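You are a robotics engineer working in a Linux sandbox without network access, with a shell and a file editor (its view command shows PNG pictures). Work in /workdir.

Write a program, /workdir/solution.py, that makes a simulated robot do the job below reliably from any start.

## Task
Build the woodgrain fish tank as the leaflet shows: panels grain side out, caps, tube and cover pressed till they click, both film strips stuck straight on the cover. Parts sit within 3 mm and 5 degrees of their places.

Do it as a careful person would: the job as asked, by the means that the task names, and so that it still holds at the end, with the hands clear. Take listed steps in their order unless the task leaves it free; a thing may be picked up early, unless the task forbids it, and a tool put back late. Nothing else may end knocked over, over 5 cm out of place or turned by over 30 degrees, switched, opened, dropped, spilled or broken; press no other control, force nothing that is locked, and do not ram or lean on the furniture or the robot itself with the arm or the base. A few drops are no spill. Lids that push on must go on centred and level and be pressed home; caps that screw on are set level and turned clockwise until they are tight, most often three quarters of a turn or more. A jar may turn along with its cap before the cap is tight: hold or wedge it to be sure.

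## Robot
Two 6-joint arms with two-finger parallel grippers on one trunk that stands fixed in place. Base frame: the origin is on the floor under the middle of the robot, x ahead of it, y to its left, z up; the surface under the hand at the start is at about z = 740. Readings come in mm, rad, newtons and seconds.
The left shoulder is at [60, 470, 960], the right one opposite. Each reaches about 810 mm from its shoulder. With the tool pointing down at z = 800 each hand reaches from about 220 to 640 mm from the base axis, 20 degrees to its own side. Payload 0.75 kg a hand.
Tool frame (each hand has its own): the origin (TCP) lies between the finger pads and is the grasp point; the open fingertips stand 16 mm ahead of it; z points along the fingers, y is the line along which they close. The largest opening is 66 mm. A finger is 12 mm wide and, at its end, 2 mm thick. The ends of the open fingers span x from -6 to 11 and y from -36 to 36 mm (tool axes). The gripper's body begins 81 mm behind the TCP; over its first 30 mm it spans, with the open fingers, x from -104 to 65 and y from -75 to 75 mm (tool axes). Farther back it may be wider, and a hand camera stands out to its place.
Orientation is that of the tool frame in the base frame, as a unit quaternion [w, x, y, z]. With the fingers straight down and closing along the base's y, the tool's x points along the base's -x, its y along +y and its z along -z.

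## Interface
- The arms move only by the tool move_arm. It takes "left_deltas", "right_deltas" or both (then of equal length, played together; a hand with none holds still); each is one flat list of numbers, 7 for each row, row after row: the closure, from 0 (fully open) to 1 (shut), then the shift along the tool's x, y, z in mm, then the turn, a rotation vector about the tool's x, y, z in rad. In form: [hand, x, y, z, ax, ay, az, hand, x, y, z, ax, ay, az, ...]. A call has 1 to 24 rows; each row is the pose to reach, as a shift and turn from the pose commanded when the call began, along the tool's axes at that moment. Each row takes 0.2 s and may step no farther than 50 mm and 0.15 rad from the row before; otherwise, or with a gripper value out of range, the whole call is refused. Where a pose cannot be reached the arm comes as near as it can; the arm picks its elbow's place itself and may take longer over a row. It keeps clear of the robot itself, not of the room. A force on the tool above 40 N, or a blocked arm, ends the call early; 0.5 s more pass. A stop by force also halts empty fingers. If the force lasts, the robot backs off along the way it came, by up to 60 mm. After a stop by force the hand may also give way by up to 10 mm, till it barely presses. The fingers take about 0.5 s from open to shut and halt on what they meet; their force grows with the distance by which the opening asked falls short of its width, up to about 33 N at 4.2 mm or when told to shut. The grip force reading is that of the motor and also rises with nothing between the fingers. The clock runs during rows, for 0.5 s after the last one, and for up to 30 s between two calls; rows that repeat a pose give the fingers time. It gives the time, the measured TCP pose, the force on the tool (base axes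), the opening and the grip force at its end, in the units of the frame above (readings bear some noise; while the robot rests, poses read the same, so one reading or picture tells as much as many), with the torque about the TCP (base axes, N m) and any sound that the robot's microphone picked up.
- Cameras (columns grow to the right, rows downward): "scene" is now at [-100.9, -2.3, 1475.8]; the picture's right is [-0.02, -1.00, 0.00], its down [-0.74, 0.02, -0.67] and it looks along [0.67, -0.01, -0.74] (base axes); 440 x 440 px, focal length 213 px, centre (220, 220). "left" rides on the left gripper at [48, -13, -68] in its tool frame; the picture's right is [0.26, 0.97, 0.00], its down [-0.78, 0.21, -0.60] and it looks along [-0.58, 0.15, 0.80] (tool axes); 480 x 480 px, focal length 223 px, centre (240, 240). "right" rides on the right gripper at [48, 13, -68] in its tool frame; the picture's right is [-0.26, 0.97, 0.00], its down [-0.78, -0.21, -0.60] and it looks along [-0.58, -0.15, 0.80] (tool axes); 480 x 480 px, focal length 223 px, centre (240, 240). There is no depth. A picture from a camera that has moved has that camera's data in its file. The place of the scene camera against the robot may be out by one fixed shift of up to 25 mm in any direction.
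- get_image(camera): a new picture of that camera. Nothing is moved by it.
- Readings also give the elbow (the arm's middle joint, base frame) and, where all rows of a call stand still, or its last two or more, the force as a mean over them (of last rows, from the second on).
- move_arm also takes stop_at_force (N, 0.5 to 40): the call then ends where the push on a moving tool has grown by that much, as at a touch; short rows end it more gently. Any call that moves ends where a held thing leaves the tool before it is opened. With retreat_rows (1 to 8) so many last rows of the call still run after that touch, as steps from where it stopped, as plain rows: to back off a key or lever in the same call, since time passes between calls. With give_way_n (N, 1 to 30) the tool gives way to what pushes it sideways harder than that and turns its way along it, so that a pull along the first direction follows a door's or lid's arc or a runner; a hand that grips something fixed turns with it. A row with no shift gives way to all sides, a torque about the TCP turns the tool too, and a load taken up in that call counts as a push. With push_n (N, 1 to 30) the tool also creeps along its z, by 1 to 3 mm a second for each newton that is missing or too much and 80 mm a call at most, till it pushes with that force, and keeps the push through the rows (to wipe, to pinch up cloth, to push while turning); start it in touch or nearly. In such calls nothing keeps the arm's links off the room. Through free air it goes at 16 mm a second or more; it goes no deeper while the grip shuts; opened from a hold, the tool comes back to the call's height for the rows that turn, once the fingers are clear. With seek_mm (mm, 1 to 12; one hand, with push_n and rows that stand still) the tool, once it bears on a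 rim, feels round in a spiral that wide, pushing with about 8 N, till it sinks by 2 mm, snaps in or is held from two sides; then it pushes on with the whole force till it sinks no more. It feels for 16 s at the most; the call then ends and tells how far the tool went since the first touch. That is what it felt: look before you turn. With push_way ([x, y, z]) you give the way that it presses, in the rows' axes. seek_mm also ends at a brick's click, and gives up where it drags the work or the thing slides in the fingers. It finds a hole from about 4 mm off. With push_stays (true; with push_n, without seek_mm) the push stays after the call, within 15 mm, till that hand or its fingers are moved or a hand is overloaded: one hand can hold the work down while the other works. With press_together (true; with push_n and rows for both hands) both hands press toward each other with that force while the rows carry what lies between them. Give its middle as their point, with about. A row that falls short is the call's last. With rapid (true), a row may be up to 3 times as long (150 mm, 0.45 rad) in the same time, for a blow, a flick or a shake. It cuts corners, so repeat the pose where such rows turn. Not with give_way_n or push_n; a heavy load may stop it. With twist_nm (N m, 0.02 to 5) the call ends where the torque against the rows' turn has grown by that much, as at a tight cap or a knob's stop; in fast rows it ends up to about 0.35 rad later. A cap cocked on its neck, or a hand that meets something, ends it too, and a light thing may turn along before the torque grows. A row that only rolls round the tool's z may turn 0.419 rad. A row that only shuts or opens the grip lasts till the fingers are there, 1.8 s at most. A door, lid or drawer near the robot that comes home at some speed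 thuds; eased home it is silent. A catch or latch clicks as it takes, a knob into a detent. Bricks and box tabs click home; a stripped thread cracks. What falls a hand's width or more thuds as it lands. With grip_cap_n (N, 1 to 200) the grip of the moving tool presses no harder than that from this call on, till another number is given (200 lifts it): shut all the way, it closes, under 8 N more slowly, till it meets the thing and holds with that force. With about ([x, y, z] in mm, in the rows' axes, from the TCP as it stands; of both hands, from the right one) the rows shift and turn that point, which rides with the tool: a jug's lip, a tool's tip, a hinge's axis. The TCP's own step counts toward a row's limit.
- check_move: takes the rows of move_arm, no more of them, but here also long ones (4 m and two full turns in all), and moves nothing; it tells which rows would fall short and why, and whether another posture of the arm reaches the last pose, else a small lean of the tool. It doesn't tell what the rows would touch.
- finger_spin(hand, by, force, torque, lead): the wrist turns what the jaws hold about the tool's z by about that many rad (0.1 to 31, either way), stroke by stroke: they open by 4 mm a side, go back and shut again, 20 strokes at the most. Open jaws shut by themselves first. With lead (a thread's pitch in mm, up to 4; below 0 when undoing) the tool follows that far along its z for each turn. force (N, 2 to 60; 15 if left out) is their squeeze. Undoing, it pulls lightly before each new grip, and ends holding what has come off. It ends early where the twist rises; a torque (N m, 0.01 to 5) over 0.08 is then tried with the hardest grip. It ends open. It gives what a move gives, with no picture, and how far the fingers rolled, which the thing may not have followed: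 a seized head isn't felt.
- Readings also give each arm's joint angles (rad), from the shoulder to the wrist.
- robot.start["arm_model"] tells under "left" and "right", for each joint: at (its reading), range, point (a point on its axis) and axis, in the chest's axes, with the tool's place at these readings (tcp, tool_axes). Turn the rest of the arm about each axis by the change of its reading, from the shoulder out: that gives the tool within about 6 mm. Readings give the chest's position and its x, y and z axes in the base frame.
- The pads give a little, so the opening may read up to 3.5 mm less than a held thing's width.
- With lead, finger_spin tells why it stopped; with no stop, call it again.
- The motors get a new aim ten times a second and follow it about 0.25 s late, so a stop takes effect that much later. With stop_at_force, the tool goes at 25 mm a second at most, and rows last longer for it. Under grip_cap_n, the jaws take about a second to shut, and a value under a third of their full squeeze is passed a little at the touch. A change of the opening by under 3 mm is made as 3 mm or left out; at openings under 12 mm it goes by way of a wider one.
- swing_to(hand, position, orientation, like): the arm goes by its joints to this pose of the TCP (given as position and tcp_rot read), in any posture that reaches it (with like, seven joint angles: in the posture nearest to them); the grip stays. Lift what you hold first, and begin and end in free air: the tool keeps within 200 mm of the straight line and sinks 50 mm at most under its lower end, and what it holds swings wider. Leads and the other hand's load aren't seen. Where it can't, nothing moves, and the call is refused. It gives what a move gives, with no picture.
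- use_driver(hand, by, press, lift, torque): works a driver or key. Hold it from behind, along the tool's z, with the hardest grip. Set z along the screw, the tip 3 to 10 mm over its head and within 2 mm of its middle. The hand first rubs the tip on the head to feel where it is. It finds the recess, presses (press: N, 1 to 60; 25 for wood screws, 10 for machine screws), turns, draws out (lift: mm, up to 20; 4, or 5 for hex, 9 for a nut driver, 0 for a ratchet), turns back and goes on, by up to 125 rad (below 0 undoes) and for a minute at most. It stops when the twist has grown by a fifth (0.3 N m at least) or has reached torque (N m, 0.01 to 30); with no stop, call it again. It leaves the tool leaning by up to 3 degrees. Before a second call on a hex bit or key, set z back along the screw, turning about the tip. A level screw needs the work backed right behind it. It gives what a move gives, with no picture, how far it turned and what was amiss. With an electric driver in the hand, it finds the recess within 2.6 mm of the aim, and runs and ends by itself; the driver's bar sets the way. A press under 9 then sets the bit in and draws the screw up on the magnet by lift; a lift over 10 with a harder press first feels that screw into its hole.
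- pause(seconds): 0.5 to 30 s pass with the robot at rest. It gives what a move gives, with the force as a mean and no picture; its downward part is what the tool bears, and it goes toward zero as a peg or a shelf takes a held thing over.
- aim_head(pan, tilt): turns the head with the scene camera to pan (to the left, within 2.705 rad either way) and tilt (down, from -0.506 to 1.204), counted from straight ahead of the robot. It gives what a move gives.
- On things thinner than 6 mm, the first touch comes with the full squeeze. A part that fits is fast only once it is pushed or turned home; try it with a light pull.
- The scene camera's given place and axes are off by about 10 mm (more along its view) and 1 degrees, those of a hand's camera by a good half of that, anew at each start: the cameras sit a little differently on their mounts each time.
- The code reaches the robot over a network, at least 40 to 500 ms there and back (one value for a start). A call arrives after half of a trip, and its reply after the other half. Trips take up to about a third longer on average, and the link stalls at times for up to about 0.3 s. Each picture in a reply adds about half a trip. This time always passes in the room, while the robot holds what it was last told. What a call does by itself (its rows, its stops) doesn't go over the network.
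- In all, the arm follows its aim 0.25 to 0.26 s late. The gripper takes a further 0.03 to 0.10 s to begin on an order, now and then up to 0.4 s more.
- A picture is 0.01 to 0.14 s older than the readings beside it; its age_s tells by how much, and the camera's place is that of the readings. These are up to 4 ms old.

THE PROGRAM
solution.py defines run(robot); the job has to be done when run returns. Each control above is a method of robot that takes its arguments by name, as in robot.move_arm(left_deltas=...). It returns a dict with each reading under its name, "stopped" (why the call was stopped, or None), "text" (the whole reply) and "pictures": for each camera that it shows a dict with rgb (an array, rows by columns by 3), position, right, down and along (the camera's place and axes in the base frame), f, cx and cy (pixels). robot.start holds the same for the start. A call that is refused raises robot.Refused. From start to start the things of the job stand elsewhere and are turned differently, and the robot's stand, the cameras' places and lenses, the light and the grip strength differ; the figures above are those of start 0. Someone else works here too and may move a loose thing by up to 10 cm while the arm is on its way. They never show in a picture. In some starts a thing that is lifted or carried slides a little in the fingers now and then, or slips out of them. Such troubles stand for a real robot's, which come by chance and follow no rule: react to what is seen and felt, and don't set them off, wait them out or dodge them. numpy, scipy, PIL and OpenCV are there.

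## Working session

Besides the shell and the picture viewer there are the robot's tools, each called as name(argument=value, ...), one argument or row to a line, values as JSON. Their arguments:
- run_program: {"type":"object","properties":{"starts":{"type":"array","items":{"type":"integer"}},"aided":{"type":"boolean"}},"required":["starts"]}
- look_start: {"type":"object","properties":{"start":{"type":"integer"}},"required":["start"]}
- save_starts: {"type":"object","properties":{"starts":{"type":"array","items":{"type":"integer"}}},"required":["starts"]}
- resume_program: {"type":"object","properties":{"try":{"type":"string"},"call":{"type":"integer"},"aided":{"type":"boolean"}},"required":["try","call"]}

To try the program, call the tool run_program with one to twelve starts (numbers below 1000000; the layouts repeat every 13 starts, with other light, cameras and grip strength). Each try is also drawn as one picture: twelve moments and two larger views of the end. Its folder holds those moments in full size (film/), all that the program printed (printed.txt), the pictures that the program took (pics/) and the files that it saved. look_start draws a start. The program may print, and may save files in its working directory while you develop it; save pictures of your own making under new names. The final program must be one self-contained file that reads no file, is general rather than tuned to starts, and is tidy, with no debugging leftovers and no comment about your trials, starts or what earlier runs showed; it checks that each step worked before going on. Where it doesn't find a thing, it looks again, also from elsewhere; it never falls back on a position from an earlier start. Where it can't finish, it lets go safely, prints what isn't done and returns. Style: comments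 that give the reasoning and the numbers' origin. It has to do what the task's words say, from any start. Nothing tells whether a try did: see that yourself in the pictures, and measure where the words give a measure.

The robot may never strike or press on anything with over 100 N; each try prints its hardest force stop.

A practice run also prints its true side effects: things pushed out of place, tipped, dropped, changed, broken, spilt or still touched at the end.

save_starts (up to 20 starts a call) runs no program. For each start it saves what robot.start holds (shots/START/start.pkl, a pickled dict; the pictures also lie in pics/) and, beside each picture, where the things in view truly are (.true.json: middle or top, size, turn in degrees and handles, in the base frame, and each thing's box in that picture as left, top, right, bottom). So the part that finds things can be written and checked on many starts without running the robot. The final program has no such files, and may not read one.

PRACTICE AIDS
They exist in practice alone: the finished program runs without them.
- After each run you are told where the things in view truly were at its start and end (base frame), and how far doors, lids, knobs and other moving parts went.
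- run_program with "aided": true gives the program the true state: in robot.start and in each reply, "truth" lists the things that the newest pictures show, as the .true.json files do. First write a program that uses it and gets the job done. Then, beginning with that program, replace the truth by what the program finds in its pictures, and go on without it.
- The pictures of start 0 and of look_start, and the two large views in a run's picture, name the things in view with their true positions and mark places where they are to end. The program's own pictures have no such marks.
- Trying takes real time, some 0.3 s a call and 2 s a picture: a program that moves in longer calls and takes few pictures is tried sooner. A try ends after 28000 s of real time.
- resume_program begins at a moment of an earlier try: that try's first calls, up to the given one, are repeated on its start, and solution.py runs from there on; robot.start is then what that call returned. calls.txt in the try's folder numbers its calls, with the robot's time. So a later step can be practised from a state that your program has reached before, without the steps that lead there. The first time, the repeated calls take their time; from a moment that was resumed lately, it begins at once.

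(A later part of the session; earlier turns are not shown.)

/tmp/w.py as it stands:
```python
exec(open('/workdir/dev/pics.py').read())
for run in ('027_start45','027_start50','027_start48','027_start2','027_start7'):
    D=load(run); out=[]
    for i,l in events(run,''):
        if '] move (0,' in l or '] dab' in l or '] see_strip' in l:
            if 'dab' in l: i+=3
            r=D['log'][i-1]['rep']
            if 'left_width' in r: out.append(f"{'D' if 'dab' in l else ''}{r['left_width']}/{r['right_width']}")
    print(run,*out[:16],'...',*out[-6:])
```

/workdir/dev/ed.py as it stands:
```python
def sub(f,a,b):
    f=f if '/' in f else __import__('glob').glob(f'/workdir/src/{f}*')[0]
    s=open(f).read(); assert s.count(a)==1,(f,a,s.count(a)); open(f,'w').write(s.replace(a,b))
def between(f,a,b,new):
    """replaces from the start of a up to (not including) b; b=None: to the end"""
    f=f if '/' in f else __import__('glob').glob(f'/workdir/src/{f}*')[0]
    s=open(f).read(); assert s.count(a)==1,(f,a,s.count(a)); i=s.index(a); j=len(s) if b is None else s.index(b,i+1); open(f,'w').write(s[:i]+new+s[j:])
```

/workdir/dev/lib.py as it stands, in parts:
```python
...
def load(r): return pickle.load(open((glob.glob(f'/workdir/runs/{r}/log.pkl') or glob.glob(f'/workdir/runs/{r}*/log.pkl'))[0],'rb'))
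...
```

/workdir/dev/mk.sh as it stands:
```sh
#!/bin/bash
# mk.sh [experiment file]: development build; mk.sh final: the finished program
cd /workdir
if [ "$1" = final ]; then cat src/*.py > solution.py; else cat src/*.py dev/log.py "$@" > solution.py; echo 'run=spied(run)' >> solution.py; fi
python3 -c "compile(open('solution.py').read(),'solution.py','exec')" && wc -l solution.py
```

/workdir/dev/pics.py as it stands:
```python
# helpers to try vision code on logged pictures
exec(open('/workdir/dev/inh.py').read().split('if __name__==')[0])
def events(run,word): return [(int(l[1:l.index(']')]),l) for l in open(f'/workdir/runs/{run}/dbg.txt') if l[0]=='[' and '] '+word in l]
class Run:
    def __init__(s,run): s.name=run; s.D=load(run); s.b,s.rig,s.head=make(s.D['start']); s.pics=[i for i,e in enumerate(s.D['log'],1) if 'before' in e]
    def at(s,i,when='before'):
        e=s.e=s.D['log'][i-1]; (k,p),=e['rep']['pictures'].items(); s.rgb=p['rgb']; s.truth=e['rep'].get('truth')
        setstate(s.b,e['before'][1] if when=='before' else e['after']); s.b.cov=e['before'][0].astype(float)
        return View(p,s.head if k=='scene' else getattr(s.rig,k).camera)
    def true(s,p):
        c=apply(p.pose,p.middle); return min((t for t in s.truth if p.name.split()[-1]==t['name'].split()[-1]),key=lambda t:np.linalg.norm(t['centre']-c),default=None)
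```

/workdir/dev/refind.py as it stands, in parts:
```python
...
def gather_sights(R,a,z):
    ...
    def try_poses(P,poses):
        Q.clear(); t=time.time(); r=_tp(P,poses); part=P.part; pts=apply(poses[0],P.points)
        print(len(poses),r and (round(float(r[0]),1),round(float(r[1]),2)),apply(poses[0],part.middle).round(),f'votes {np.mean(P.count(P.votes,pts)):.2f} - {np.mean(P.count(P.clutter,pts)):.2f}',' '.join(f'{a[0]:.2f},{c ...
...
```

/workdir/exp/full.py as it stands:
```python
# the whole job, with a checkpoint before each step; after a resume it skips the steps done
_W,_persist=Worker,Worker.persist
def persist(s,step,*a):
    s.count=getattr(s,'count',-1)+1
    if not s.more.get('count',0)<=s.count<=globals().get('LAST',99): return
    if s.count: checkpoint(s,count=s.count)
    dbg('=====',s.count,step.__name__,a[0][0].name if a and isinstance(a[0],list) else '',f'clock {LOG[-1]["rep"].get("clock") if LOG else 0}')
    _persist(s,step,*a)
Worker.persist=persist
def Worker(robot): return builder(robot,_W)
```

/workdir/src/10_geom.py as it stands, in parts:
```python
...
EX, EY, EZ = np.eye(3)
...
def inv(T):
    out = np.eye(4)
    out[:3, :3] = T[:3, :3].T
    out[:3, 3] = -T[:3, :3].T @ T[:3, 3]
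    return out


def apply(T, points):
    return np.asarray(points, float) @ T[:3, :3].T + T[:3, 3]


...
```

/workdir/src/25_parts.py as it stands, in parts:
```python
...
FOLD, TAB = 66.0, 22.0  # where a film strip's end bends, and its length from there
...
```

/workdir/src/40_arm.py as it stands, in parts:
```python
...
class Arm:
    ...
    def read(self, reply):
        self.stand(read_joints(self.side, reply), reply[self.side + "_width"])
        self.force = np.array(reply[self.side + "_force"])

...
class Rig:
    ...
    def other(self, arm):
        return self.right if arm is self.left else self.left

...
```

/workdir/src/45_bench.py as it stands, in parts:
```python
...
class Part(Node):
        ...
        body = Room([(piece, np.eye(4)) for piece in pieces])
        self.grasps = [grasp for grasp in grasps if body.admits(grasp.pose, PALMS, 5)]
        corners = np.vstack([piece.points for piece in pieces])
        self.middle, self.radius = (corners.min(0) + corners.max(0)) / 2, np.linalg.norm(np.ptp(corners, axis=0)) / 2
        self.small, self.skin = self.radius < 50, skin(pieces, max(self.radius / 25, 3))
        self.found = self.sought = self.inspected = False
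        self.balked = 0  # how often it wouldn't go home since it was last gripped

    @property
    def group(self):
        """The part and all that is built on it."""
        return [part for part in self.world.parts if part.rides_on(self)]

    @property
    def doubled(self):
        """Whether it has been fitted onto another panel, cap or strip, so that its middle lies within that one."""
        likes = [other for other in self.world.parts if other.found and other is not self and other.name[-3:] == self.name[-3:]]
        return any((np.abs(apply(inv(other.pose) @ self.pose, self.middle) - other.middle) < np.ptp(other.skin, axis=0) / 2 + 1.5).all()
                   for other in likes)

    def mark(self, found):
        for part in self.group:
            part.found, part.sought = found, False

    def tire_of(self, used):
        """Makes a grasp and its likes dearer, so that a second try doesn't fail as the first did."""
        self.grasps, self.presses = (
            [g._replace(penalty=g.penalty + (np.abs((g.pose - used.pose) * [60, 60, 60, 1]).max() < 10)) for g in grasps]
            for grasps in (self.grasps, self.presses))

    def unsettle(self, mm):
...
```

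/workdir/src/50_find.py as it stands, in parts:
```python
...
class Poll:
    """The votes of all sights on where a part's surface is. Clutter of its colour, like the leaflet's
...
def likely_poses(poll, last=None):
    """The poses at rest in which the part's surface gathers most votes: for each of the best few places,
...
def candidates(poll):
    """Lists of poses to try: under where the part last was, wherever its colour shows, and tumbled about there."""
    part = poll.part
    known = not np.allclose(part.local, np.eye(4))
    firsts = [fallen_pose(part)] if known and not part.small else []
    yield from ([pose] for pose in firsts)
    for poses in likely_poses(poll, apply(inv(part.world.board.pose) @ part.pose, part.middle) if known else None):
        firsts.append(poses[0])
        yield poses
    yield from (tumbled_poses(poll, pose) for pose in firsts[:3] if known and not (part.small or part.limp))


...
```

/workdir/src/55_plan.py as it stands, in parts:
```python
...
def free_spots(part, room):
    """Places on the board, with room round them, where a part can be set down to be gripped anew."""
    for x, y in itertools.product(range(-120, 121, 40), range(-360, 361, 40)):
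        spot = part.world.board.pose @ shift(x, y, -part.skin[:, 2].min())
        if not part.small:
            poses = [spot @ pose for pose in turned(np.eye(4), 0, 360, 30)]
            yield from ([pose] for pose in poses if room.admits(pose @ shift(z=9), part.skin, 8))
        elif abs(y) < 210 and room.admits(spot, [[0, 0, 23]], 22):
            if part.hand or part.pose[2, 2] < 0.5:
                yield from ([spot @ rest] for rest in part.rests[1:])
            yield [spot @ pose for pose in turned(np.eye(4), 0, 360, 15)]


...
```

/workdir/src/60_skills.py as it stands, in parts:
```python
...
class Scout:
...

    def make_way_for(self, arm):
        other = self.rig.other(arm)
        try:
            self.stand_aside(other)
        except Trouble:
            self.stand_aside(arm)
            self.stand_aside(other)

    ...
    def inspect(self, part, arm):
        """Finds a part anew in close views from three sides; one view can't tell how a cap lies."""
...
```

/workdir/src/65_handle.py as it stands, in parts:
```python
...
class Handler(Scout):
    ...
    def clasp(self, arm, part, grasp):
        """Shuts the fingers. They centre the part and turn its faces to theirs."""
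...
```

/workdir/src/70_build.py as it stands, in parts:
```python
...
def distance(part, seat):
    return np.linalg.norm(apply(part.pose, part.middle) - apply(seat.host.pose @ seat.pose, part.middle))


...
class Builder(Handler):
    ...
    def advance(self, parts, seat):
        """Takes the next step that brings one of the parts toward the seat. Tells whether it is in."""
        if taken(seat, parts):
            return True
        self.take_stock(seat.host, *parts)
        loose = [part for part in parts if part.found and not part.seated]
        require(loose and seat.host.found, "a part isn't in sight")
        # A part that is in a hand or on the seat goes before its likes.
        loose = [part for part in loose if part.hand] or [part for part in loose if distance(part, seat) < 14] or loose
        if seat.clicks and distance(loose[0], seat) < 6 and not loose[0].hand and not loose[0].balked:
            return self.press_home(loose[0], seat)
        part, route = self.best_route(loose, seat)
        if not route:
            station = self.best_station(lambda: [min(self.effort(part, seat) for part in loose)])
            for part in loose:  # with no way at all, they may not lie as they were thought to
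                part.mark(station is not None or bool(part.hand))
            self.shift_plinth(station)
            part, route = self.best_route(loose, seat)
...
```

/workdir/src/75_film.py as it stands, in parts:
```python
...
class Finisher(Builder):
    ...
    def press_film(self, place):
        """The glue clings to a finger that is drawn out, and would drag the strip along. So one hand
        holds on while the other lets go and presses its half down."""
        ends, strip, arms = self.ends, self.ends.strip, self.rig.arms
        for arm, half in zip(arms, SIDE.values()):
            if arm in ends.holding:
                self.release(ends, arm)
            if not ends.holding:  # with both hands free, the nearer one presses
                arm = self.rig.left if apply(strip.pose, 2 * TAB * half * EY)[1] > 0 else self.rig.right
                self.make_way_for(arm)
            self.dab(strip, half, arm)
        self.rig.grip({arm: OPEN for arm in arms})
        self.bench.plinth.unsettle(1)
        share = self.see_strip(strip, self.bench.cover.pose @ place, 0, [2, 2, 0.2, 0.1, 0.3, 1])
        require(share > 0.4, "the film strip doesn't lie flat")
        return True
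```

View /workdir/v/a.png

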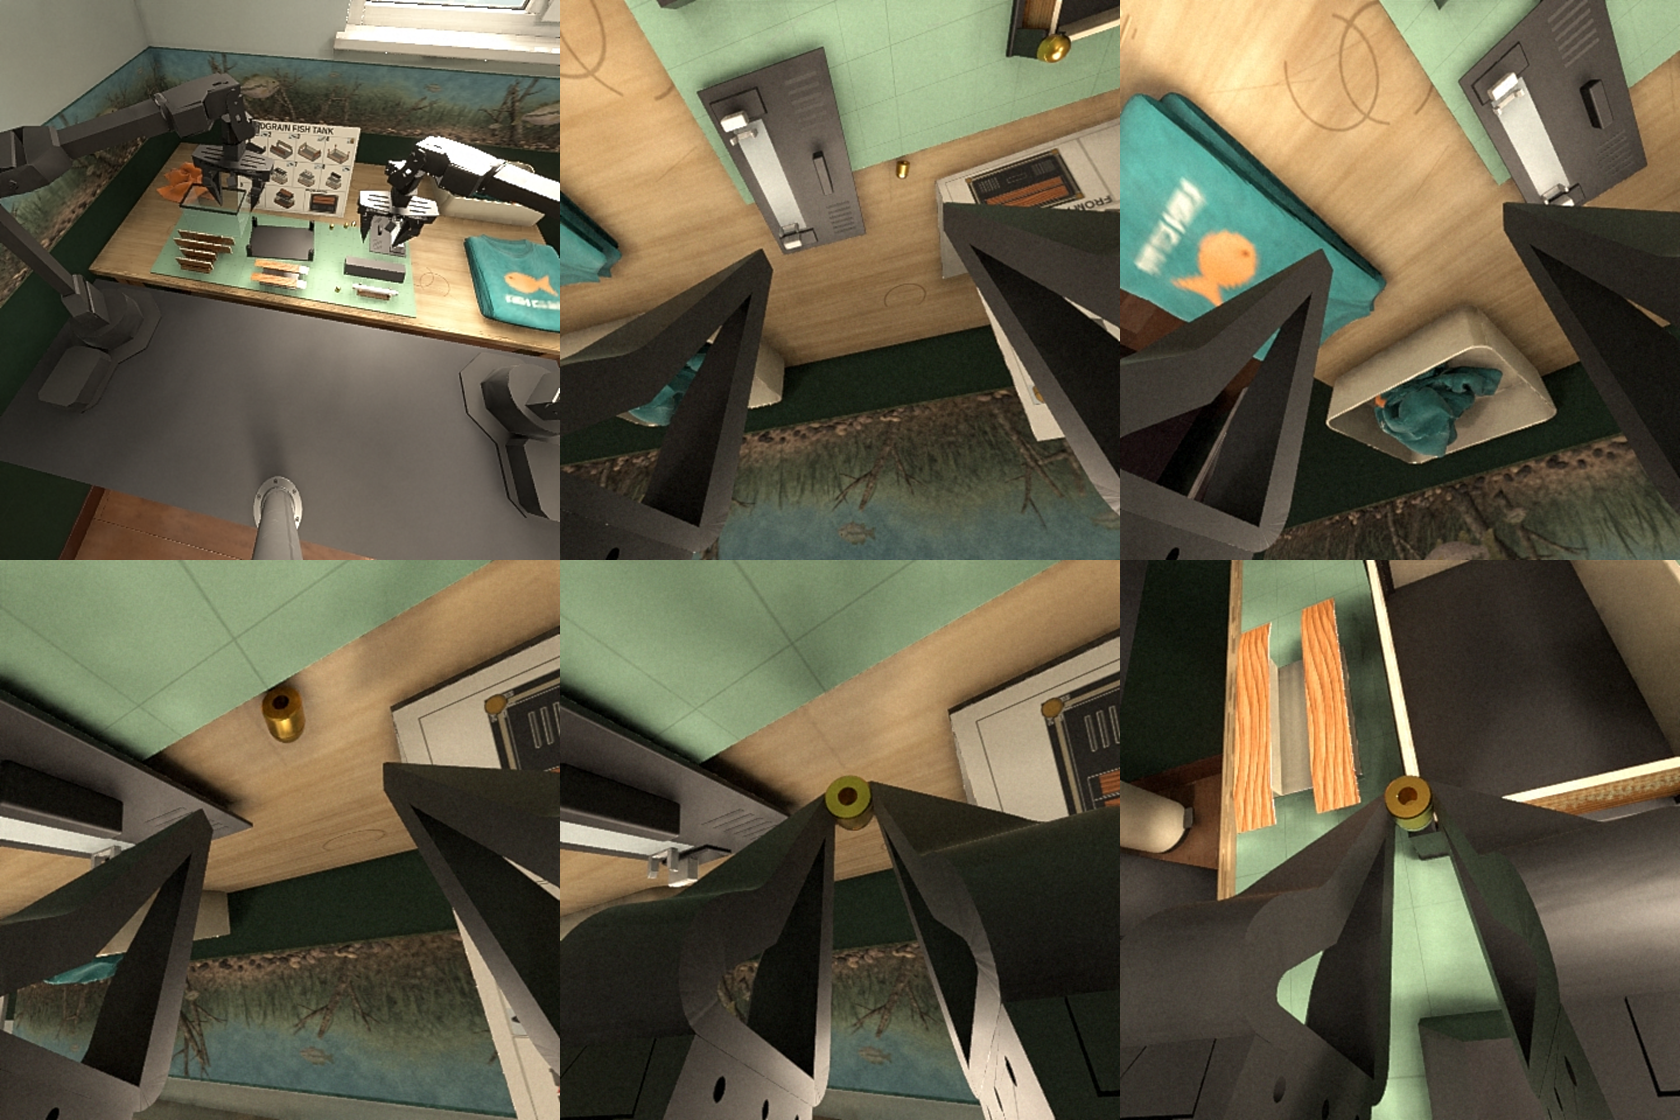

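```bash
cd /workdir; python - <<'EOF'
import json,glob,pickle
d=json.load(open('/workdir/shots/5/pics/000_scene.true.json'))
print(list(d))
for k,v in d.items():
    if isinstance(v,list):
        for t in v:
            if isinstance(t,dict) and ('cap' in t['name'] or 'stand' in t['name']): print(t)
D=pickle.load(open('runs/044_start174/log.pkl','rb'))
for t in D['start']['truth']:
    if 'cap' in t['name'] or 'stand' in t['name']: print({k:t[k] for k in t if k in('name','centre','tilt','turn','size')})
EOF
grep -n "cap" runs/044_start174/dbg.txt | grep -E "find|plan_route cap [lr]|inspect|clasp" | cut -c1-170 | head -40
```

```text
['time_s', 'things']
{'name': 'corner cap', 'centre': [323.0, -89.0, 758.0], 'size': [16.0, 16.0, 19.0], 'yaw': 101.0, 'tilt': 0, 'foot_top_z': [749.0, 768.0]}
{'name': 'corner cap', 'centre': [588.0, -48.0, 758.0], 'size': [16.0, 16.0, 19.0], 'yaw': 33.0, 'tilt': 0, 'foot_top_z': [749.0, 768.0]}
{'name': 'corner cap', 'centre': [605.0, -101.0, 758.0], 'size': [16.0, 16.0, 19.0], 'yaw': -17.0, 'tilt': 0, 'foot_top_z': [749.0, 768.0]}
{'name': 'corner cap', 'centre': [633.0, -131.0, 748.0], 'size': [16.0, 16.0, 19.0], 'yaw': -104.0, 'tilt': 90, 'foot_top_z': [738.0, 758.0]}
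{'name': 'corner cap', 'centre': [323.0, -89.0, 758.0], 'size': [16.0, 16.0, 19.0], 'tilt': 0}
{'name': 'corner cap', 'centre': [588.0, -48.0, 758.0], 'size': [16.0, 16.0, 19.0], 'tilt': 0}
{'name': 'corner cap', 'centre': [605.0, -101.0, 758.0], 'size': [16.0, 16.0, 19.0], 'tilt': 0}
{'name': 'corner cap', 'centre': [633.0, -131.0, 748.0], 'size': [16.0, 16.0, 19.0], 'tilt': 90}
18:[29] find cap True [-122. -189.   -0.    0.    0.   -9.] 17s
19:[29] find cap True [ 144. -148.   -0.    0.    0.    4.] 17s
20:[29] find cap True [ 161. -201.   -0.    0.    0.   -2.] 43s
21:[29] find cap True [ 179. -229.   -1.   12.   89.  -12.] 38s
129:[167] plan_route cap left 0.4 at [ 0. -1. 20.] dir [ 0.1 -0.4 -0.9] to [540. 208. 796.] 
137:[177] plan_route cap left 0.1 at [ 1. -2. 19.] dir [ 0.1 -0.4 -0.9] to [540. 208. 796.] 
155:[195] plan_route cap right 1.4 at [-4. -7. 14.] dir [ 0.3  0.5 -0.8] to [541.  -7. 797.] 
156:[195] plan_route cap right 1.1 at [-0. -0. 20.] dir [ 0.4  0.2 -0.9] to [541.  -7. 797.] 
162:[205] plan_route cap right 0.5 at [-1. -0. 18.] dir [ 0.4  0.3 -0.9] to [541.  -7. 797.] 
188:[228] plan_route cap right 1.1 at [-1. -1. 20.] dir [ 0.4  0.4 -0.8] to [319. -16. 750.] + left 0.2 at [ 2. -3. 18.] dir [ 0.1 -0.1 -1. ] to [404. 207. 797.] 10s
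189:[228] plan_route cap right 1.7 at [-9. -3.  3.] dir [0.9 0.3 0.4] to [ 321. -105.  758.] + left 1.1 at [-11.   0.  11.] dir [ 0.9  0.  -0.5] to [404. 207. 797.] 42s
195:[240] plan_route cap right 0.2 at [-1. -1. 19.] dir [ 0.4  0.4 -0.8] to [319. -16. 750.] + left 0.2 at [ 2. -3. 18.] dir [ 0.1 -0.1 -1. ] to [404. 207. 797.] 26s
199:[247] plan_route cap left 0.2 at [-2. -2. 18.] dir [-0.1 -0.1 -1. ] to [404. 207. 797.] 
210:[265] plan_route cap left 0.0 at [-3. -3. 19.] dir [-0.1 -0.1 -1. ] to [405. 207. 797.] 
230:[284] plan_route cap right 1.8 at [-9. -3.  3.] dir [0.9 0.3 0.4] to [ 327. -103.  758.] + right 0.8 at [-9.  0. 11.] dir [ 0.9 -0.  -0.5] to [405.  -8. 798.] 32s
236:[294] plan_route cap right 0.6 at [-9. -3.  4.] dir [0.9 0.3 0.4] to [ 327. -103.  758.] + right 0.7 at [-9.  0. 12.] dir [ 0.8 -0.  -0.6] to [405.  -8. 798.] 23s
240:[304] plan_route cap right 0.8 at [-9.  0. 11.] dir [ 0.9 -0.  -0.5] to [405.  -8. 798.] 
245:[312] plan_route cap right 0.4 at [-9.  0. 10.] dir [ 0.9  0.  -0.5] to [404.  -8. 798.] 
```

```bash
cd /workdir; for f in runs/0{2,3,4}*/dbg.txt; do d=$(dirname $f); [ -f $d/log.pkl ] || continue; awk -v d=$(basename $d) -F'[][]' '/inspect cap/{a=$2} /find cap/{ if(a!=""){print d, a, $0; a=""} }' $f; done | awk '{print}' | grep -vE "\-?[01]\. +\-?[01]\. +\-?[0-9]+\.\]" | cut -c1-120; echo; cat dev/w.py; cat dev/ov.py; cat src/20_shapes.py
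```

```text
037_start109 259 [267] find cap True [ 178. -230.   -1.   10.   90.  -10.] 
043_start161 266 [274] find cap True [ 179. -229.   -2.   12.   89.  -12.] 3s

# a dry worker in the state after a logged picture
exec(open('/workdir/dev/near.py').read().split("if __name__")[0])
def worker(run,i,now=None):
    R=Run(run); R.at(max(p for p in R.pics if p<=i),'after'); h=Worker.__new__(Worker); h.bench,h.rig,h.head,h.R=R.b,R.rig,R.head,R
    h.lenses={a:View(R.D['start']['pictures'][a.side],a.camera) for a in R.rig.arms}
    e=next(e for e in R.D['log'][:now or i][::-1] if 'left_width' in e['rep'])
    for a in R.rig.arms:
        a.read(e['rep']); a.aim=a.tool.joints
        for p in R.b.parts:
            if p.parent is a.tool: a.held=p; a.grasp=min(p.grasps,key=lambda g:np.abs(g.pose-inv(p.local)).sum())
    for p in R.b.parts: p.seated=p is not R.b.plinth and p.rides_on(R.b.plinth)
    return h
def why(h,arm,q,opening=None):
    P,M=arm.cloud(q,opening or arm.width); W=apply(arm.pose_at(q),P); out=[]
    for nd in h.bench.solids():
        if nd.hand is not arm.tool:
            f=lambda W:np.min([(apply(inv(nd.pose),W)@pc.normals.T+pc.offsets).max(1) for pc in nd.pieces],0)
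            d=f(W)-M; out.append((round(d.min(),1),nd.name,P[d.argmin()].round().astype(int).tolist()))
            if arm.held: out.append((round(f(apply(arm.pose_at(q)@arm.held.local,arm.held.skin)).min(),1),nd.name,'held'))
    return [(float(a),b,c) for a,b,c in sorted(out,key=lambda o:o[0])[:3]]
# ov.py run cols size call[:name[:half]][-] ...   pictures with the fitted edges ('-' at the end: without)
exec(open('/workdir/dev/replay.py').read())
def setstate(b,snap):
    N=[n for n in b.nodes if len(snap)==len(b.nodes) or n is not b.platform]
    for n,(par,loc,q,found) in zip(N,snap):
        n.parent=None if par is None else N[par]; n.local=loc; n.found=found
        if q is not None: n.joints=q; n.weights=n.basis(q)
if __name__=="__main__":
  os.system("rm -f /workdir/v/a.png")
  D=load(sys.argv[1]); b,rig,head=make(D['start']); ims=[]; size=int(sys.argv[3])
  for a in sys.argv[4:]:
    plain=a.endswith('-'); i,*z=a.rstrip('-').split(':'); e=D['log'][int(i)-1]; (k,p),=e['rep']['pictures'].items()
    v=View(p,head if k=='scene' else getattr(rig,k).camera); setstate(b,e['after'] if 'after' in e else next(l['after'] for l in D['log'][int(i)::-1] if 'after' in l))
    B=[f for a_ in rig.arms for f in a_.fingers]+b.bodies(); crop=None; w=v.size
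    if z:
        w=2*int(z[-1])
        if len(z)==3: u=[int(z[0]),int(z[1])]
        else:
            X=getattr(rig,z[0]).tool.pose[:3,3] if z[0] in SIDE else [apply(q.pose,q.middle) for q in b.parts if (q.hand if z[0]=='held' else z[0] in q.name)][0]
            u=v.pixels(apply(inv(v.camera.pose),X)); u=u if k=='scene' else v.size-1-u
        crop=(*u,w)
    ims.append(overlay(b,v,p['rgb'],[] if plain else B,size/w,crop,flip=k!='scene',text=f'{i} {k[0]}')[:size,:size])
  sheet(ims,int(sys.argv[2]))
# ----------------------------------------------------------------------------
# Shapes: every thing is a few convex pieces, which serve both to predict its
# edges in a picture and to keep the hands off it.
# ----------------------------------------------------------------------------

# Each surface's median RGB in pictures balanced on the board, and the spread of its hue.
COLOURS = {
    "table": ((175, 153, 106), 0.1), "board": ((145, 180, 140), 0.1),
    "dark": ((80, 79, 70), 0.1), "dark side": ((33, 34, 28), 0.15),
    "grain": ((220, 150, 90), 0.25), "grain side": ((100, 66, 33), 0.3),
    "pale": ((230, 218, 177), 0.08), "pale side": ((125, 116, 88), 0.08),
    "wood": ((110, 84, 55), 0.2), "white": ((212, 214, 197), 0.1), "silver": ((195, 203, 188), 0.08),
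    "gold": ((112, 104, 40), 0.28), "chrome": ((140, 143, 130), 0.1),
    # Against these two no edge is sought: it couldn't be told from their own.
    "print": ((212, 214, 197), 0.1), "unknown": ((128, 128, 128), 9.0),
}
COLOUR = {name: i for i, name in enumerate(COLOURS)}
MATERIAL = np.array([COLOUR[name.split()[0]] for name in COLOURS])


class Piece:
    """A convex solid. `paint` names its colour, or does so for a face's normal. The light comes from
    above, so that may be a pair: the colour of a face while it looks up, and a darker one otherwise."""

    def __init__(self, points, paint, creases=False, edges=True, glass=False):
        hull = ConvexHull(np.asarray(points, float))
        planes, face = np.unique(hull.equations.round(4) + 0.0, axis=0, return_inverse=True)
        self.points, self.triangles = hull.points[hull.vertices], hull.points[hull.simplices]
        self.normals, self.offsets = planes[:, :3], planes[:, 3]
        self.colours = np.array([[COLOUR[name] for name in np.broadcast_to(paint(n) if callable(paint) else paint, 2)]
                                 for n in self.normals])
        self.creases, self.glass = creases, glass
        found = [(*np.delete(hull.simplices[i], k), face[i], face[j])
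                 for i, others in enumerate(hull.neighbors) for k, j in enumerate(others)
                 if edges and not glass and i < j and face[i] != face[j]]
        found = np.array(found, int).reshape(-1, 4)
        self.ends, self.faces = hull.points[found[:, :2]], found[:, 2:]


def box(xs, ys, zs, paint, bevel=0.0, **options):
    corners = np.array(list(itertools.product(xs, ys, zs)), float)
    if bevel:
        inward = bevel * np.sign(corners.mean(0) - corners)
        corners = np.vstack([corners + inward * (1 - axis) for axis in np.eye(3)])
    return Piece(corners, paint, **options)


def lathe(profile, paint, frame=np.eye(4), sides=20, **options):
    """A solid of revolution about z from (radius, height) pairs."""
    angles = np.arange(sides) * 2 * np.pi / sides
    points = [(r * np.cos(a), r * np.sin(a), z) for r, z in profile for a in angles]
    return Piece(apply(frame, points), paint, **options)


def skin(pieces, spacing):
    """Points all over the pieces' surfaces, their corners among them."""
    points = []
    for a, b, c in np.concatenate([piece.triangles for piece in pieces]):
        n = int(np.linalg.norm([a - b, b - c, c - a], axis=1).max() / spacing) + 1
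        i, j = np.triu_indices(n + 1)
        points.append(a + np.outer(j / n, b - a) + np.outer(i / n, c - b))
    points = np.vstack([piece.points for piece in pieces] + points)
    return points[np.unique(np.rint(points / spacing), axis=0, return_index=True)[1]]


def span(half, middle=0.0):
    return middle - half, middle + half


BLACK, GRAIN, PALE = ((name, name + " side") for name in ("dark", "grain", "pale"))

grep: warning: stray \ before -
grep: warning: stray \ before -
```

```bash
cd /workdir; for d in runs/0{2,3,4}*; do n=${d##*start}; [ $((n%13)) = 5 ] && [ -f $d/dbg.txt ] && { echo "$d $(ls $d/log.pkl 2>/dev/null | wc -l)"; grep -E "find cap.*\[ *1[789][0-9]\. -2[234]|inspect|cap won't go" $d/dbg.txt | cut -c1-110 | head -6; }; done; cat dev/near.py | head -40
```

```text
runs/026_start44 0
[29] find cap True [ 179. -230.   -1.    9.   90.   -9.] 6s
runs/032_start57 0
[29] find cap True [ 194. -234.   -1. -118.   17.  118.] 13s
[287] inspect cap right
[296] find cap True [ 179. -229.   -2.   11.   89.  -11.] 
[326] inspect cap right
runs/033_start57 0
[29] find cap True [ 179. -230.   -1.    8.   90.   -8.] 6s
[367] inspect cap right
[376] find cap True [ 179. -229.   -1.   11.   89.  -11.] 
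runs/034_start57 0
[29] find cap True [ 179. -230.   -1.    9.   90.   -9.] 9s
[262] inspect cap right
[271] find cap True [ 179. -229.   -1.   11.   90.  -11.] 
[287] inspect cap right
[295] find cap True [ 183. -220.   -2.   -4.   90.    4.] 
runs/035_start96 0
[29] find cap True [ 179. -229.   -2.   10.   90.  -10.] 11s
[404] inspect cap right
[412] find cap True [ 179. -229.   -1.   12.   89.  -12.] 
runs/037_start109 1
[29] find cap True [ 179. -230.   -1.   10.   90.  -10.] 15s
[259] inspect cap right
[267] find cap True [ 178. -230.   -1.   10.   90.  -10.] 
runs/038_start122 1
[29] find cap True [ 179. -230.   -1.    9.   90.   -9.] 10s
runs/040_start122 1
[29] find cap True [ 194. -233.   -1. -118.   18.  118.] 21s
runs/041_start148 1
[29] find cap True [ 179. -230.   -1.   10.   90.  -10.] 8s
runs/043_start161 1
[29] find cap True [ 178. -230.   -1.    9.   90.   -9.] 18s
[266] inspect cap right
[274] find cap True [ 179. -229.   -2.   12.   89.  -12.] 3s
runs/044_start174 1
[29] find cap True [ 179. -229.   -1.   12.   89.  -12.] 38s
runs/045_start174 1
runs/046_start174 0
[29] find cap True [ 194. -233.   -1. -122.   10.  122.] 38s
[159] inspect cap left
[285] find cap False [ 193. -233.   -1. -119.   16.  119.] 7s
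[303] find cap True [ 193. -233.   -2. -120.   15.  120.] 9s
[366] TROUBLE the cap won't go home
runs/046_start187 0
[29] find cap True [ 179. -230.   -1.    9.   90.   -9.] 26s
# near.py run calls..: the model's least gaps between each arm and other things
exec(open('/workdir/dev/pics.py').read())
def gaps(R,i):
    R.at(i,'after'); out=[]
    for e in R.D['log'][:i][::-1]:
        if 'left_width' in e['rep']: break
    for arm in R.rig.arms: arm.width=e['rep'][arm.side+'_width']
    for arm in R.rig.arms:
        P=arm.cloud(arm.tool.angles,arm.width)[0]; W=apply(arm.tool.pose,P); r=np.r_[np.zeros(len(P)-8),np.full(8,42)]
        for nd in R.b.solids():
            if nd.hand is not arm.tool:
                d=np.min([(apply(inv(nd.pose),W)@pc.normals.T+pc.offsets).max(1)-r for pc in nd.pieces],0)
                out.append((round(d.min()),arm.side[0],nd.name+'*'*bool(nd.hand),P[d.argmin()].round().astype(int).tolist()))
    return sorted(out)
if __name__=='__main__':
    R=Run(sys.argv[1])
    for i in map(int,sys.argv[2:]): print(i,*gaps(R,i)[:7])
```

```bash
cd /workdir; grep -nE "cap" runs/040_start122/dbg.txt | tail -5 | cut -c1-160; tail -2 runs/040_start122/printed.txt; cat > /tmp/insp.py <<'EOF'
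exec(open('/workdir/dev/refind.py').read().split("if __name__")[0])
for run,a,z in (('043_start161',267,274),('037_start109',260,267)):
    R=Run(run); b=R.b; sights=gather_sights(R,a,z); part=next(p for p in b.caps if not p.found)
    P=Poll(part,sights); poses=next(likely_poses(P,apply(inv(b.board.pose)@part.pose,part.middle)))
    for pose in poses:
        Q=[]; _t=tally
        def tally(s): r=_t(s); Q.append(r); return r
        r=try_poses(P,[pose]); tally=_t
        print(run,len(sights),pose[:3,2].round(1),[f'{a:.2f}/{n:.0f}' for a,n in Q])
EOF
python /tmp/insp.py; grep -n "apply(part.pose, part.middle)\|inspected" src/*.py | cut -c1-150
```

```text
18:[29] find cap True [-122. -189.   -0.    0.    0.    1.] 13s
19:[29] find cap True [ 144. -148.   -0.    0.    0.    3.] 11s
20:[29] find cap True [ 161. -201.   -0.    0.    0.    0.] 28s
21:[29] find cap True [ 194. -233.   -1. -118.   18.  118.] 21s
Gave up: no hand can take it there. Not done: the front panel, the right panel, the left panel, the back left cap, the back right cap, the front left cap, the front right cap, making room for the film, the tank, the hood, the tube, the cover, laying the film strip on the top, pressing the film strip on the top, laying the film strip on the slope, pressing the film strip on the slope.
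calls 104 pics 35 real 1524 in calls 184
043_start161 3 [1. 0. 0.] ['0.75/159', '0.99/74']
043_start161 3 [-0.7  0.7  0. ] ['0.59/160', '0.72/75']
043_start161 3 [0. 0. 1.] ['0.42/148', '0.64/67']
043_start161 3 [-1.  0.  0.] ['0.54/160', '0.72/74']
043_start161 3 [-0.7 -0.7  0. ] ['0.21/163', '0.47/74']
043_start161 3 [0.7 0.7 0. ] ['0.31/159', '0.51/75']
043_start161 3 [0. 1. 0.] ['0.25/158', '0.50/72']
043_start161 3 [ 0.7 -0.7  0. ] ['0.76/160', '0.99/74']
043_start161 3 [-0. -1.  0.] ['0.26/160', '0.42/73']
037_start109 3 [-0.7 -0.7  0. ] ['0.32/137', '0.51/63']
037_start109 3 [-0. -1.  0.] ['0.28/139', '0.52/63']
037_start109 3 [0. 1. 0.] ['0.22/144', '0.48/65']
037_start109 3 [-0.7  0.7  0. ] ['0.40/141', '0.67/63']
037_start109 3 [0. 0. 1.] ['0.32/135', '0.61/61']
037_start109 3 [-1.  0.  0.] ['0.52/143', '0.75/63']
037_start109 3 [ 0.7 -0.7  0. ] ['0.82/139', '0.98/63']
037_start109 3 [0.7 0.7 0. ] ['0.35/146', '0.59/66']
037_start109 3 [1. 0. 0.] ['0.81/139', '0.97/63']
src/45_bench.py:51:        self.found = self.sought = self.inspected = False
src/60_skills.py:102:        focus, ways, sights = apply(part.pose, part.middle), [], []
src/60_skills.py:118:        part.inspected = True
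src/65_handle.py:42:            if part.small and grasp.width and share < 0.8 and not part.inspected:
src/65_handle.py:66:        gripped, part.inspected = self.clasp(arm, part, grasp), False
src/65_handle.py:163:        other, focus = self.rig.other(arm), apply(part.pose, part.middle) - 15 * EZ
src/70_build.py:37:    return np.linalg.norm(apply(part.pose, part.middle) - apply(seat.host.pose @ seat.pose, part.middle))
```

```bash
cd /workdir; cat > /tmp/e.py <<'EOF'
exec(open('/workdir/dev/ed.py').read())
sub('45','''        self.found = self.sought = self.inspected = False
''','''        self.found = self.sought = False
        self.inspected_at = np.inf  # where it last was looked at closely
''')
sub('45','''    @property
    def group(self):
''','''    @property
    def centre(self):
        return apply(self.pose, self.middle)

    @property
    def inspected(self):
        return np.linalg.norm(self.centre - self.inspected_at) < 12

    @property
    def toppled(self):
        return self.small and not self.hand and self.pose[2, 2] < 0.5

    @property
    def group(self):
''')
sub('45','(np.abs(apply(inv(other.pose) @ self.pose, self.middle) - other.middle)','(np.abs(apply(inv(other.pose), self.centre) - other.middle)')
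sub('50','apply(inv(part.world.board.pose) @ part.pose, part.middle) if known','apply(inv(part.world.board.pose), part.centre) if known')
sub('55','if part.hand or part.pose[2, 2] < 0.5:','if part.hand or part.toppled:')
sub('60','''        focus, ways, sights = apply(part.pose, part.middle), [], []
''','''        focus = part.inspected_at = part.centre
        ways, sights = [], []
''')
sub('60','        part.inspected = True\n','        part.inspected_at = part.centre\n')
sub('60','''    def make_way_for(self, arm):
''','''    def nearer_arm(self, point):
        return self.rig.left if point[1] > 0 else self.rig.right

    def make_way_for(self, arm):
''')
sub('75','arm = self.rig.left if apply(strip.pose, 2 * TAB * half * EY)[1] > 0 else self.rig.right','arm = self.nearer_arm(apply(strip.pose, 2 * TAB * half * EY))')
sub('65','gripped, part.inspected = self.clasp(arm, part, grasp), False','gripped, part.inspected_at = self.clasp(arm, part, grasp), np.inf')
sub('65','apply(part.pose, part.middle) - 15 * EZ','part.centre - 15 * EZ')
sub('70','np.linalg.norm(apply(part.pose, part.middle) - apply(seat','np.linalg.norm(part.centre - apply(seat')
sub('70','''        # A part that is in a hand or on the seat goes before its likes.
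        loose = [part for part in loose if part.hand] or [part for part in loose if distance(part, seat) < 14] or loose
''','''        # A part that is in a hand or on the seat goes before its likes, and a cap that stands before one that lies.
        loose = ([part for part in loose if part.hand] or [part for part in loose if distance(part, seat) < 14]
                 or [part for part in loose if not part.toppled] or loose)
        for part in loose:
            if part.toppled and not part.inspected:  # from afar, its two ends look alike
                self.make_way_for(self.nearer_arm(part.centre))
                return self.inspect(part, self.nearer_arm(part.centre))
''')
EOF
python /tmp/e.py && dev/mk.sh exp/full.py; cat src/40_arm.py; head -30 src/10_geom.py
```

```text
2771 solution.py
# ----------------------------------------------------------------------------
# Moving the arms. Paths are lists of true joint angles; the errors of the
# readings and the joints' friction are added on the way to the command.
# ----------------------------------------------------------------------------

class Trouble(Exception):
    """A step went wrong in a way that a new look and a new plan may mend."""


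def require(condition, complaint):
    if not condition:
        raise Trouble(complaint)


class Friction:
    """A joint stops short of its command by a bias (its load) plus half its dead band,
    signed by the way it came. A filter per joint learns both as the arm moves."""

    # Command less reading, in rad, for a stretched arm; the shoulder's shrinks with its load.
    TYPICAL = np.array([[0, 2.5], [-25, 21], [-5, 4], [0, 2], [-2.5, 2], [0, 2]]) * 1e-3
    SCATTER = 0.0025

    def __init__(self):
        self.state = self.TYPICAL.copy()
        self.drift = np.array([np.diag([0.002, 0.08 * half]) ** 2 for half in self.TYPICAL[:, 1]])
        self.cov = 9 * self.drift

    @staticmethod
    def load(q):
        lever = UPPER_ARM[2] * np.sin(q[1]) + UPPER_ARM[0] * np.cos(q[1]) + FOREARM * np.sin(q[1] + q[2])
        return np.array([1, 0.25 + lever / 700, 1, 1, 1, 1])

    def lag(self, q, way=0):
        return (self.state[:, 0] + way * self.state[:, 1]) * self.load(q)

    def learn(self, q, lag, way, travel):
        self.cov += self.drift * min(travel + 0.03, 1.0)
        for j in np.flatnonzero(way):
            h = np.array([1, way[j]]) * self.load(q)[j]
            gain = self.cov[j] @ h / (h @ self.cov[j] @ h + self.SCATTER ** 2)
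            self.state[j] += gain * (lag[j] - h @ self.state[j])
            self.cov[j] -= np.outer(gain, h @ self.cov[j])


OPEN, ROW_TIME = 66.0, 0.2
# The joints' ranges less a margin, cut short where the elbow or the wrist would come straight.
LIMITS = np.array([[-1.0, 2.0], [-1.0, 1.2], [0.45, 2.7], [-2.9, 2.9], [0.25, 2.12], [-2.97, 2.97]])
STIFFNESS = np.array([100, 350, 350, 60, 115, 30])  # N m / rad: read torque against command less reading
PARK = np.array([-0.35, -0.3, 1.9, 0, 1.54, 0])  # high up at the side, out of the scene camera's way


@functools.lru_cache(None)
def hand_points(side, opening):
    """Points all over a hand, and the room that each needs: none at the fingertips, 6 mm at the palm."""
    # Behind its pad a finger looks set back, but it bumps into things as if it were flat.
    fingers = [skin(finger_shape(sign)[:2], 4) * [1, depth, 1] + [0, sign * opening / 2, 0] for sign in (1, -1) for depth in (0, 1)]
    roots = [skin(finger_shape(sign)[2:], 10) + [0, sign * opening / 2, 0] for sign in (1, -1)]
    points = np.vstack([*fingers, *roots, skin(palm_shape(side), 13)])
    points = points[np.unique(points // 2, axis=0, return_index=True)[1]]
    return points, np.minimum(0.08 * (14 - points[:, 2]), 6)


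class Arm:
    def __init__(self, world, side):
        self.side, self.tool, self.friction = side, Tool(world, side), Friction()
        # The mount as the task gives it: 15 degrees round the tool, leaning in by 36.7 degrees.
        mount = turn(2, -15 * DEG * SIDE[side]) @ shift(49.2, 0, -68) @ turn(1, -36.7 * DEG) @ turn(2, 90 * DEG)
        self.camera = Node(world, side, self.tool, mount)
        self.camera.doubt([4, 4, 5, 0.5, 0.5, 0.5])
        self.fingers = [Fixture(world, "finger", self.tool, pieces=finger_shape(sign)) for sign in (1, -1)]
        self.limbs = [*self.fingers, Fixture(world, "palm", self.tool, pieces=palm_shape(side)),
                      Fixture(world, "forearm", self.tool, pieces=forearm_shape())]
        self.aim, self.opening, self.width, self.force = None, OPEN, OPEN, np.zeros(3)
        self.held = self.grasp = None
        self.adrift = True  # the commanded pose, from which rows count, isn't known exactly

    def limb_frames(self, angles, opening):
        forearm = shift(z=-HAND) @ turn(2, SIDE[self.side] * angles[5]) @ turn(1, -angles[4])
        return [shift(y=opening / 2), shift(y=-opening / 2), np.eye(4), forearm]

    def stand(self, joints, width):
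        self.tool.moved_to(joints)
        self.width = width
        for limb, frame in zip(self.limbs, self.limb_frames(joints, width)):
            limb.local = frame

    def read(self, reply):
        self.stand(read_joints(self.side, reply), reply[self.side + "_width"])
        self.force = np.array(reply[self.side + "_force"])

    def feels(self, grasp):
        """Whether the shut fingers stand at the grasp's width; the pads give by up to 3.5 mm."""
        return max(grasp.width - 4.5, 0.3) < self.width < grasp.width + 2.5

    def pieces(self, angles, opening):
        pose = self.pose_at(angles)
        return [(piece, pose @ frame) for limb, frame in zip(self.limbs, self.limb_frames(angles, opening))
                for piece in limb.pieces]

    def cloud(self, angles, opening):
        """The hand and forearm as points with margins, in the tool's frame."""
        points, margins = hand_points(self.side, round(opening))
        bone = apply(self.limb_frames(angles, opening)[3], np.outer(np.linspace(0, -FOREARM, 8), EZ))
        return np.vstack([points, bone]), np.r_[margins, np.full(len(bone), 50)]

    def strain(self, angles):
        """Grows as a joint nears its limit, and is infinite beyond."""
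        readings = angles - self.tool.local[:6]
        room = np.minimum(readings - LIMITS[:, 0], LIMITS[:, 1] - readings)
        return np.where((room > 0).all(-1), 2 * np.exp(-room / 0.12).sum(-1), np.inf)

    def eased(self, angles):
        return np.clip(angles, *(LIMITS + [0.05, -0.05]).T + self.tool.local[:6])

    def solve(self, pose):
        return inverse(self.side, inv(self.tool.origin) @ pose)

    def pose_at(self, angles):
        return self.tool.origin @ forward(self.side, angles)

    def line(self, *goals, steps=0):
        """The path of straight moves through these poses, each in so many steps or as many as it needs."""
        poses = []
        for start, goal in zip((self.tool.pose, *goals), goals):
            way = untwist(inv(start) @ goal)
            count = steps or int(max(np.linalg.norm(way[:3]) / 8, np.linalg.norm(way[3:]) / 0.08)) + 1
            poses += [start @ twist(way * (i + 1) / count) for i in range(count)]
        return list(self.solve(np.array(poses)))

    def reading_for(self, angles):
        return angles - self.tool.basis(angles - self.tool.local[:6]) @ self.tool.local

    def pushing(self, pose, force):
        """The command that bends the joints' springs so far that the hand, held at the pose, exerts the force."""
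        q = self.reading_for(self.solve(pose))
        torques = force @ jacobian(self.side, q, apply(forward(self.side, q), TIP))[:3] / 1000
        return q + self.friction.lag(q, np.clip(torques / 0.2, -1, 1)) + torques / STIFFNESS

    def rows(self, commands):
        origin = inv(forward(self.side, self.aim))
        return [float(value) for q in commands
                for value in (1 - self.opening / OPEN, *untwist(origin @ forward(self.side, q)))]


def strides(side, path):
    """The length of each step of a path. A radian of the hand's turn, or of any joint's,
    counts as 340 mm, as the limits for a row (50 mm, 0.15 rad) have it."""
    poses = [forward(side, q) for q in path]
    steps = np.array([untwist(inv(a) @ b) for a, b in zip(poses, poses[1:])])
    turns = np.maximum(np.linalg.norm(steps[:, 3:], axis=1), np.abs(np.diff(path, axis=0)).max(1))
    return np.maximum(np.linalg.norm(steps[:, :3], axis=1), 340 * turns) + 1e-6


def resample(path, places, ticks):
    return np.stack([np.interp(ticks, places, column) for column in path.T], 1)


class Rig:
    """The robot's two arms."""

    def __init__(self, robot, world):
        self.robot, self.clicks = robot, 0
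        self.arms = self.left, self.right = [Arm(world, side) for side in SIDE]
        self.take(robot.start)

    def other(self, arm):
        return self.right if arm is self.left else self.left

    def take(self, reply):
        for arm in self.arms:
            arm.read(reply)
        self.clicks += bool(re.search("heard:.*(snap|click)", reply["text"]))
        return reply

    def swing(self, arm, angles):
        """The one move to an absolute pose; after it the commanded pose is known."""
        pose = forward(arm.side, angles)
        self.take(self.robot.swing_to(hand=arm.side, position=pose[:3, 3].tolist(),
                                      orientation=np.roll(Rotation.from_matrix(pose[:3, :3]).as_quat(), 1).tolist(),
                                      like=np.insert(angles, 2, 0).tolist()))
        arm.aim, arm.adrift = angles, False

    def command(self, tracks, **options):
        """Plays equally long lists of commanded joint angles, with rows put in where a step
        is too long for one. Tells whether they ran to their end."""
        tracks = {arm: np.array([arm.aim, *track]) for arm, track in tracks.items()}
        splits = np.max([strides(arm.side, track) for arm, track in tracks.items()], 0) // 47 + 1
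        ticks = np.concatenate([i + np.arange(1, n + 1) / n for i, n in enumerate(splits)])
        for first in range(0, len(ticks), 24):
            batch = {arm: resample(track, np.arange(len(track)), ticks[first:first + 24]) for arm, track in tracks.items()}
            rows = {arm.side + "_deltas": arm.rows(track) for arm, track in batch.items()}
            reply = self.take(self.robot.move_arm(**rows, **options))
            cut_short = reply["stopped"] or "out of reach" in reply["text"]
            for arm, track in batch.items():
                arm.aim, arm.adrift = (arm.tool.joints, True) if cut_short else (track[-1], arm.adrift)
            if cut_short:
                return False
        return True

    def follow(self, paths, speed=210.0, free=True, **options):
        """Moves arms along their paths, point by point together (mm/s). `free` says that they touch nothing.

        The last command is held for two rows while the joints catch up, and then put in the
        middle of the dead band, where they stay put instead of creeping on."""
        paths = {arm: np.array([arm.tool.angles, *path]) for arm, path in paths.items()}
        places = np.r_[0, np.cumsum(np.max([strides(arm.side, path) for arm, path in paths.items()], 0))]
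        count = int(places[-1] / (ROW_TIME * speed)) + 1
        tracks, wanted = {}, {}
        for arm, path in paths.items():
            angles = resample(path, places, np.linspace(0, places[-1], count + 1))
            wanted[arm] = np.array([arm.reading_for(q) for q in angles])
            ways = np.clip(np.diff(wanted[arm], axis=0) * count / 0.001, -1, 1)
            track = [q + arm.friction.lag(q, way) for q, way in zip(wanted[arm][1:], ways)]
            tracks[arm] = track + [track[-1]] * 2 + [wanted[arm][-1] + arm.friction.lag(wanted[arm][-1])]
        done = self.command(tracks, **options)
        if done and free:
            for arm, q in wanted.items():
                way = np.sign(q[-1] - q[-2]) * (np.abs(q[-1] - q[-2]) * count > Friction.SCATTER)
                arm.friction.learn(q[-1], tracks[arm][-2] - arm.tool.joints, way, np.abs(q[-1] - q[0]).max())
        return done

    def grip(self, openings, **options):
        if any(arm.opening != opening for arm, opening in openings.items()):
            for arm, opening in openings.items():
                arm.opening = opening
            self.command({arm: [arm.aim] * 4 for arm in openings}, **options)


import collections
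import contextlib
import copy
import functools
import itertools
import re

import cv2
import numpy as np
from scipy import ndimage
from scipy.optimize import linprog
from scipy.spatial import ConvexHull
from scipy.spatial.transform import Rotation

DEG = np.pi / 180
EX, EY, EZ = np.eye(3)


# ----------------------------------------------------------------------------
# Poses (4 x 4 matrices, mm) and twists (shift, then rotation vector)
# ----------------------------------------------------------------------------

def unit(v):
    v = np.asarray(v, float)
    return v / (np.linalg.norm(v, axis=-1, keepdims=True) + 1e-12)


def shift(x=0.0, y=0.0, z=0.0):
    T = np.eye(4)
    T[:3, 3] = x, y, z
```

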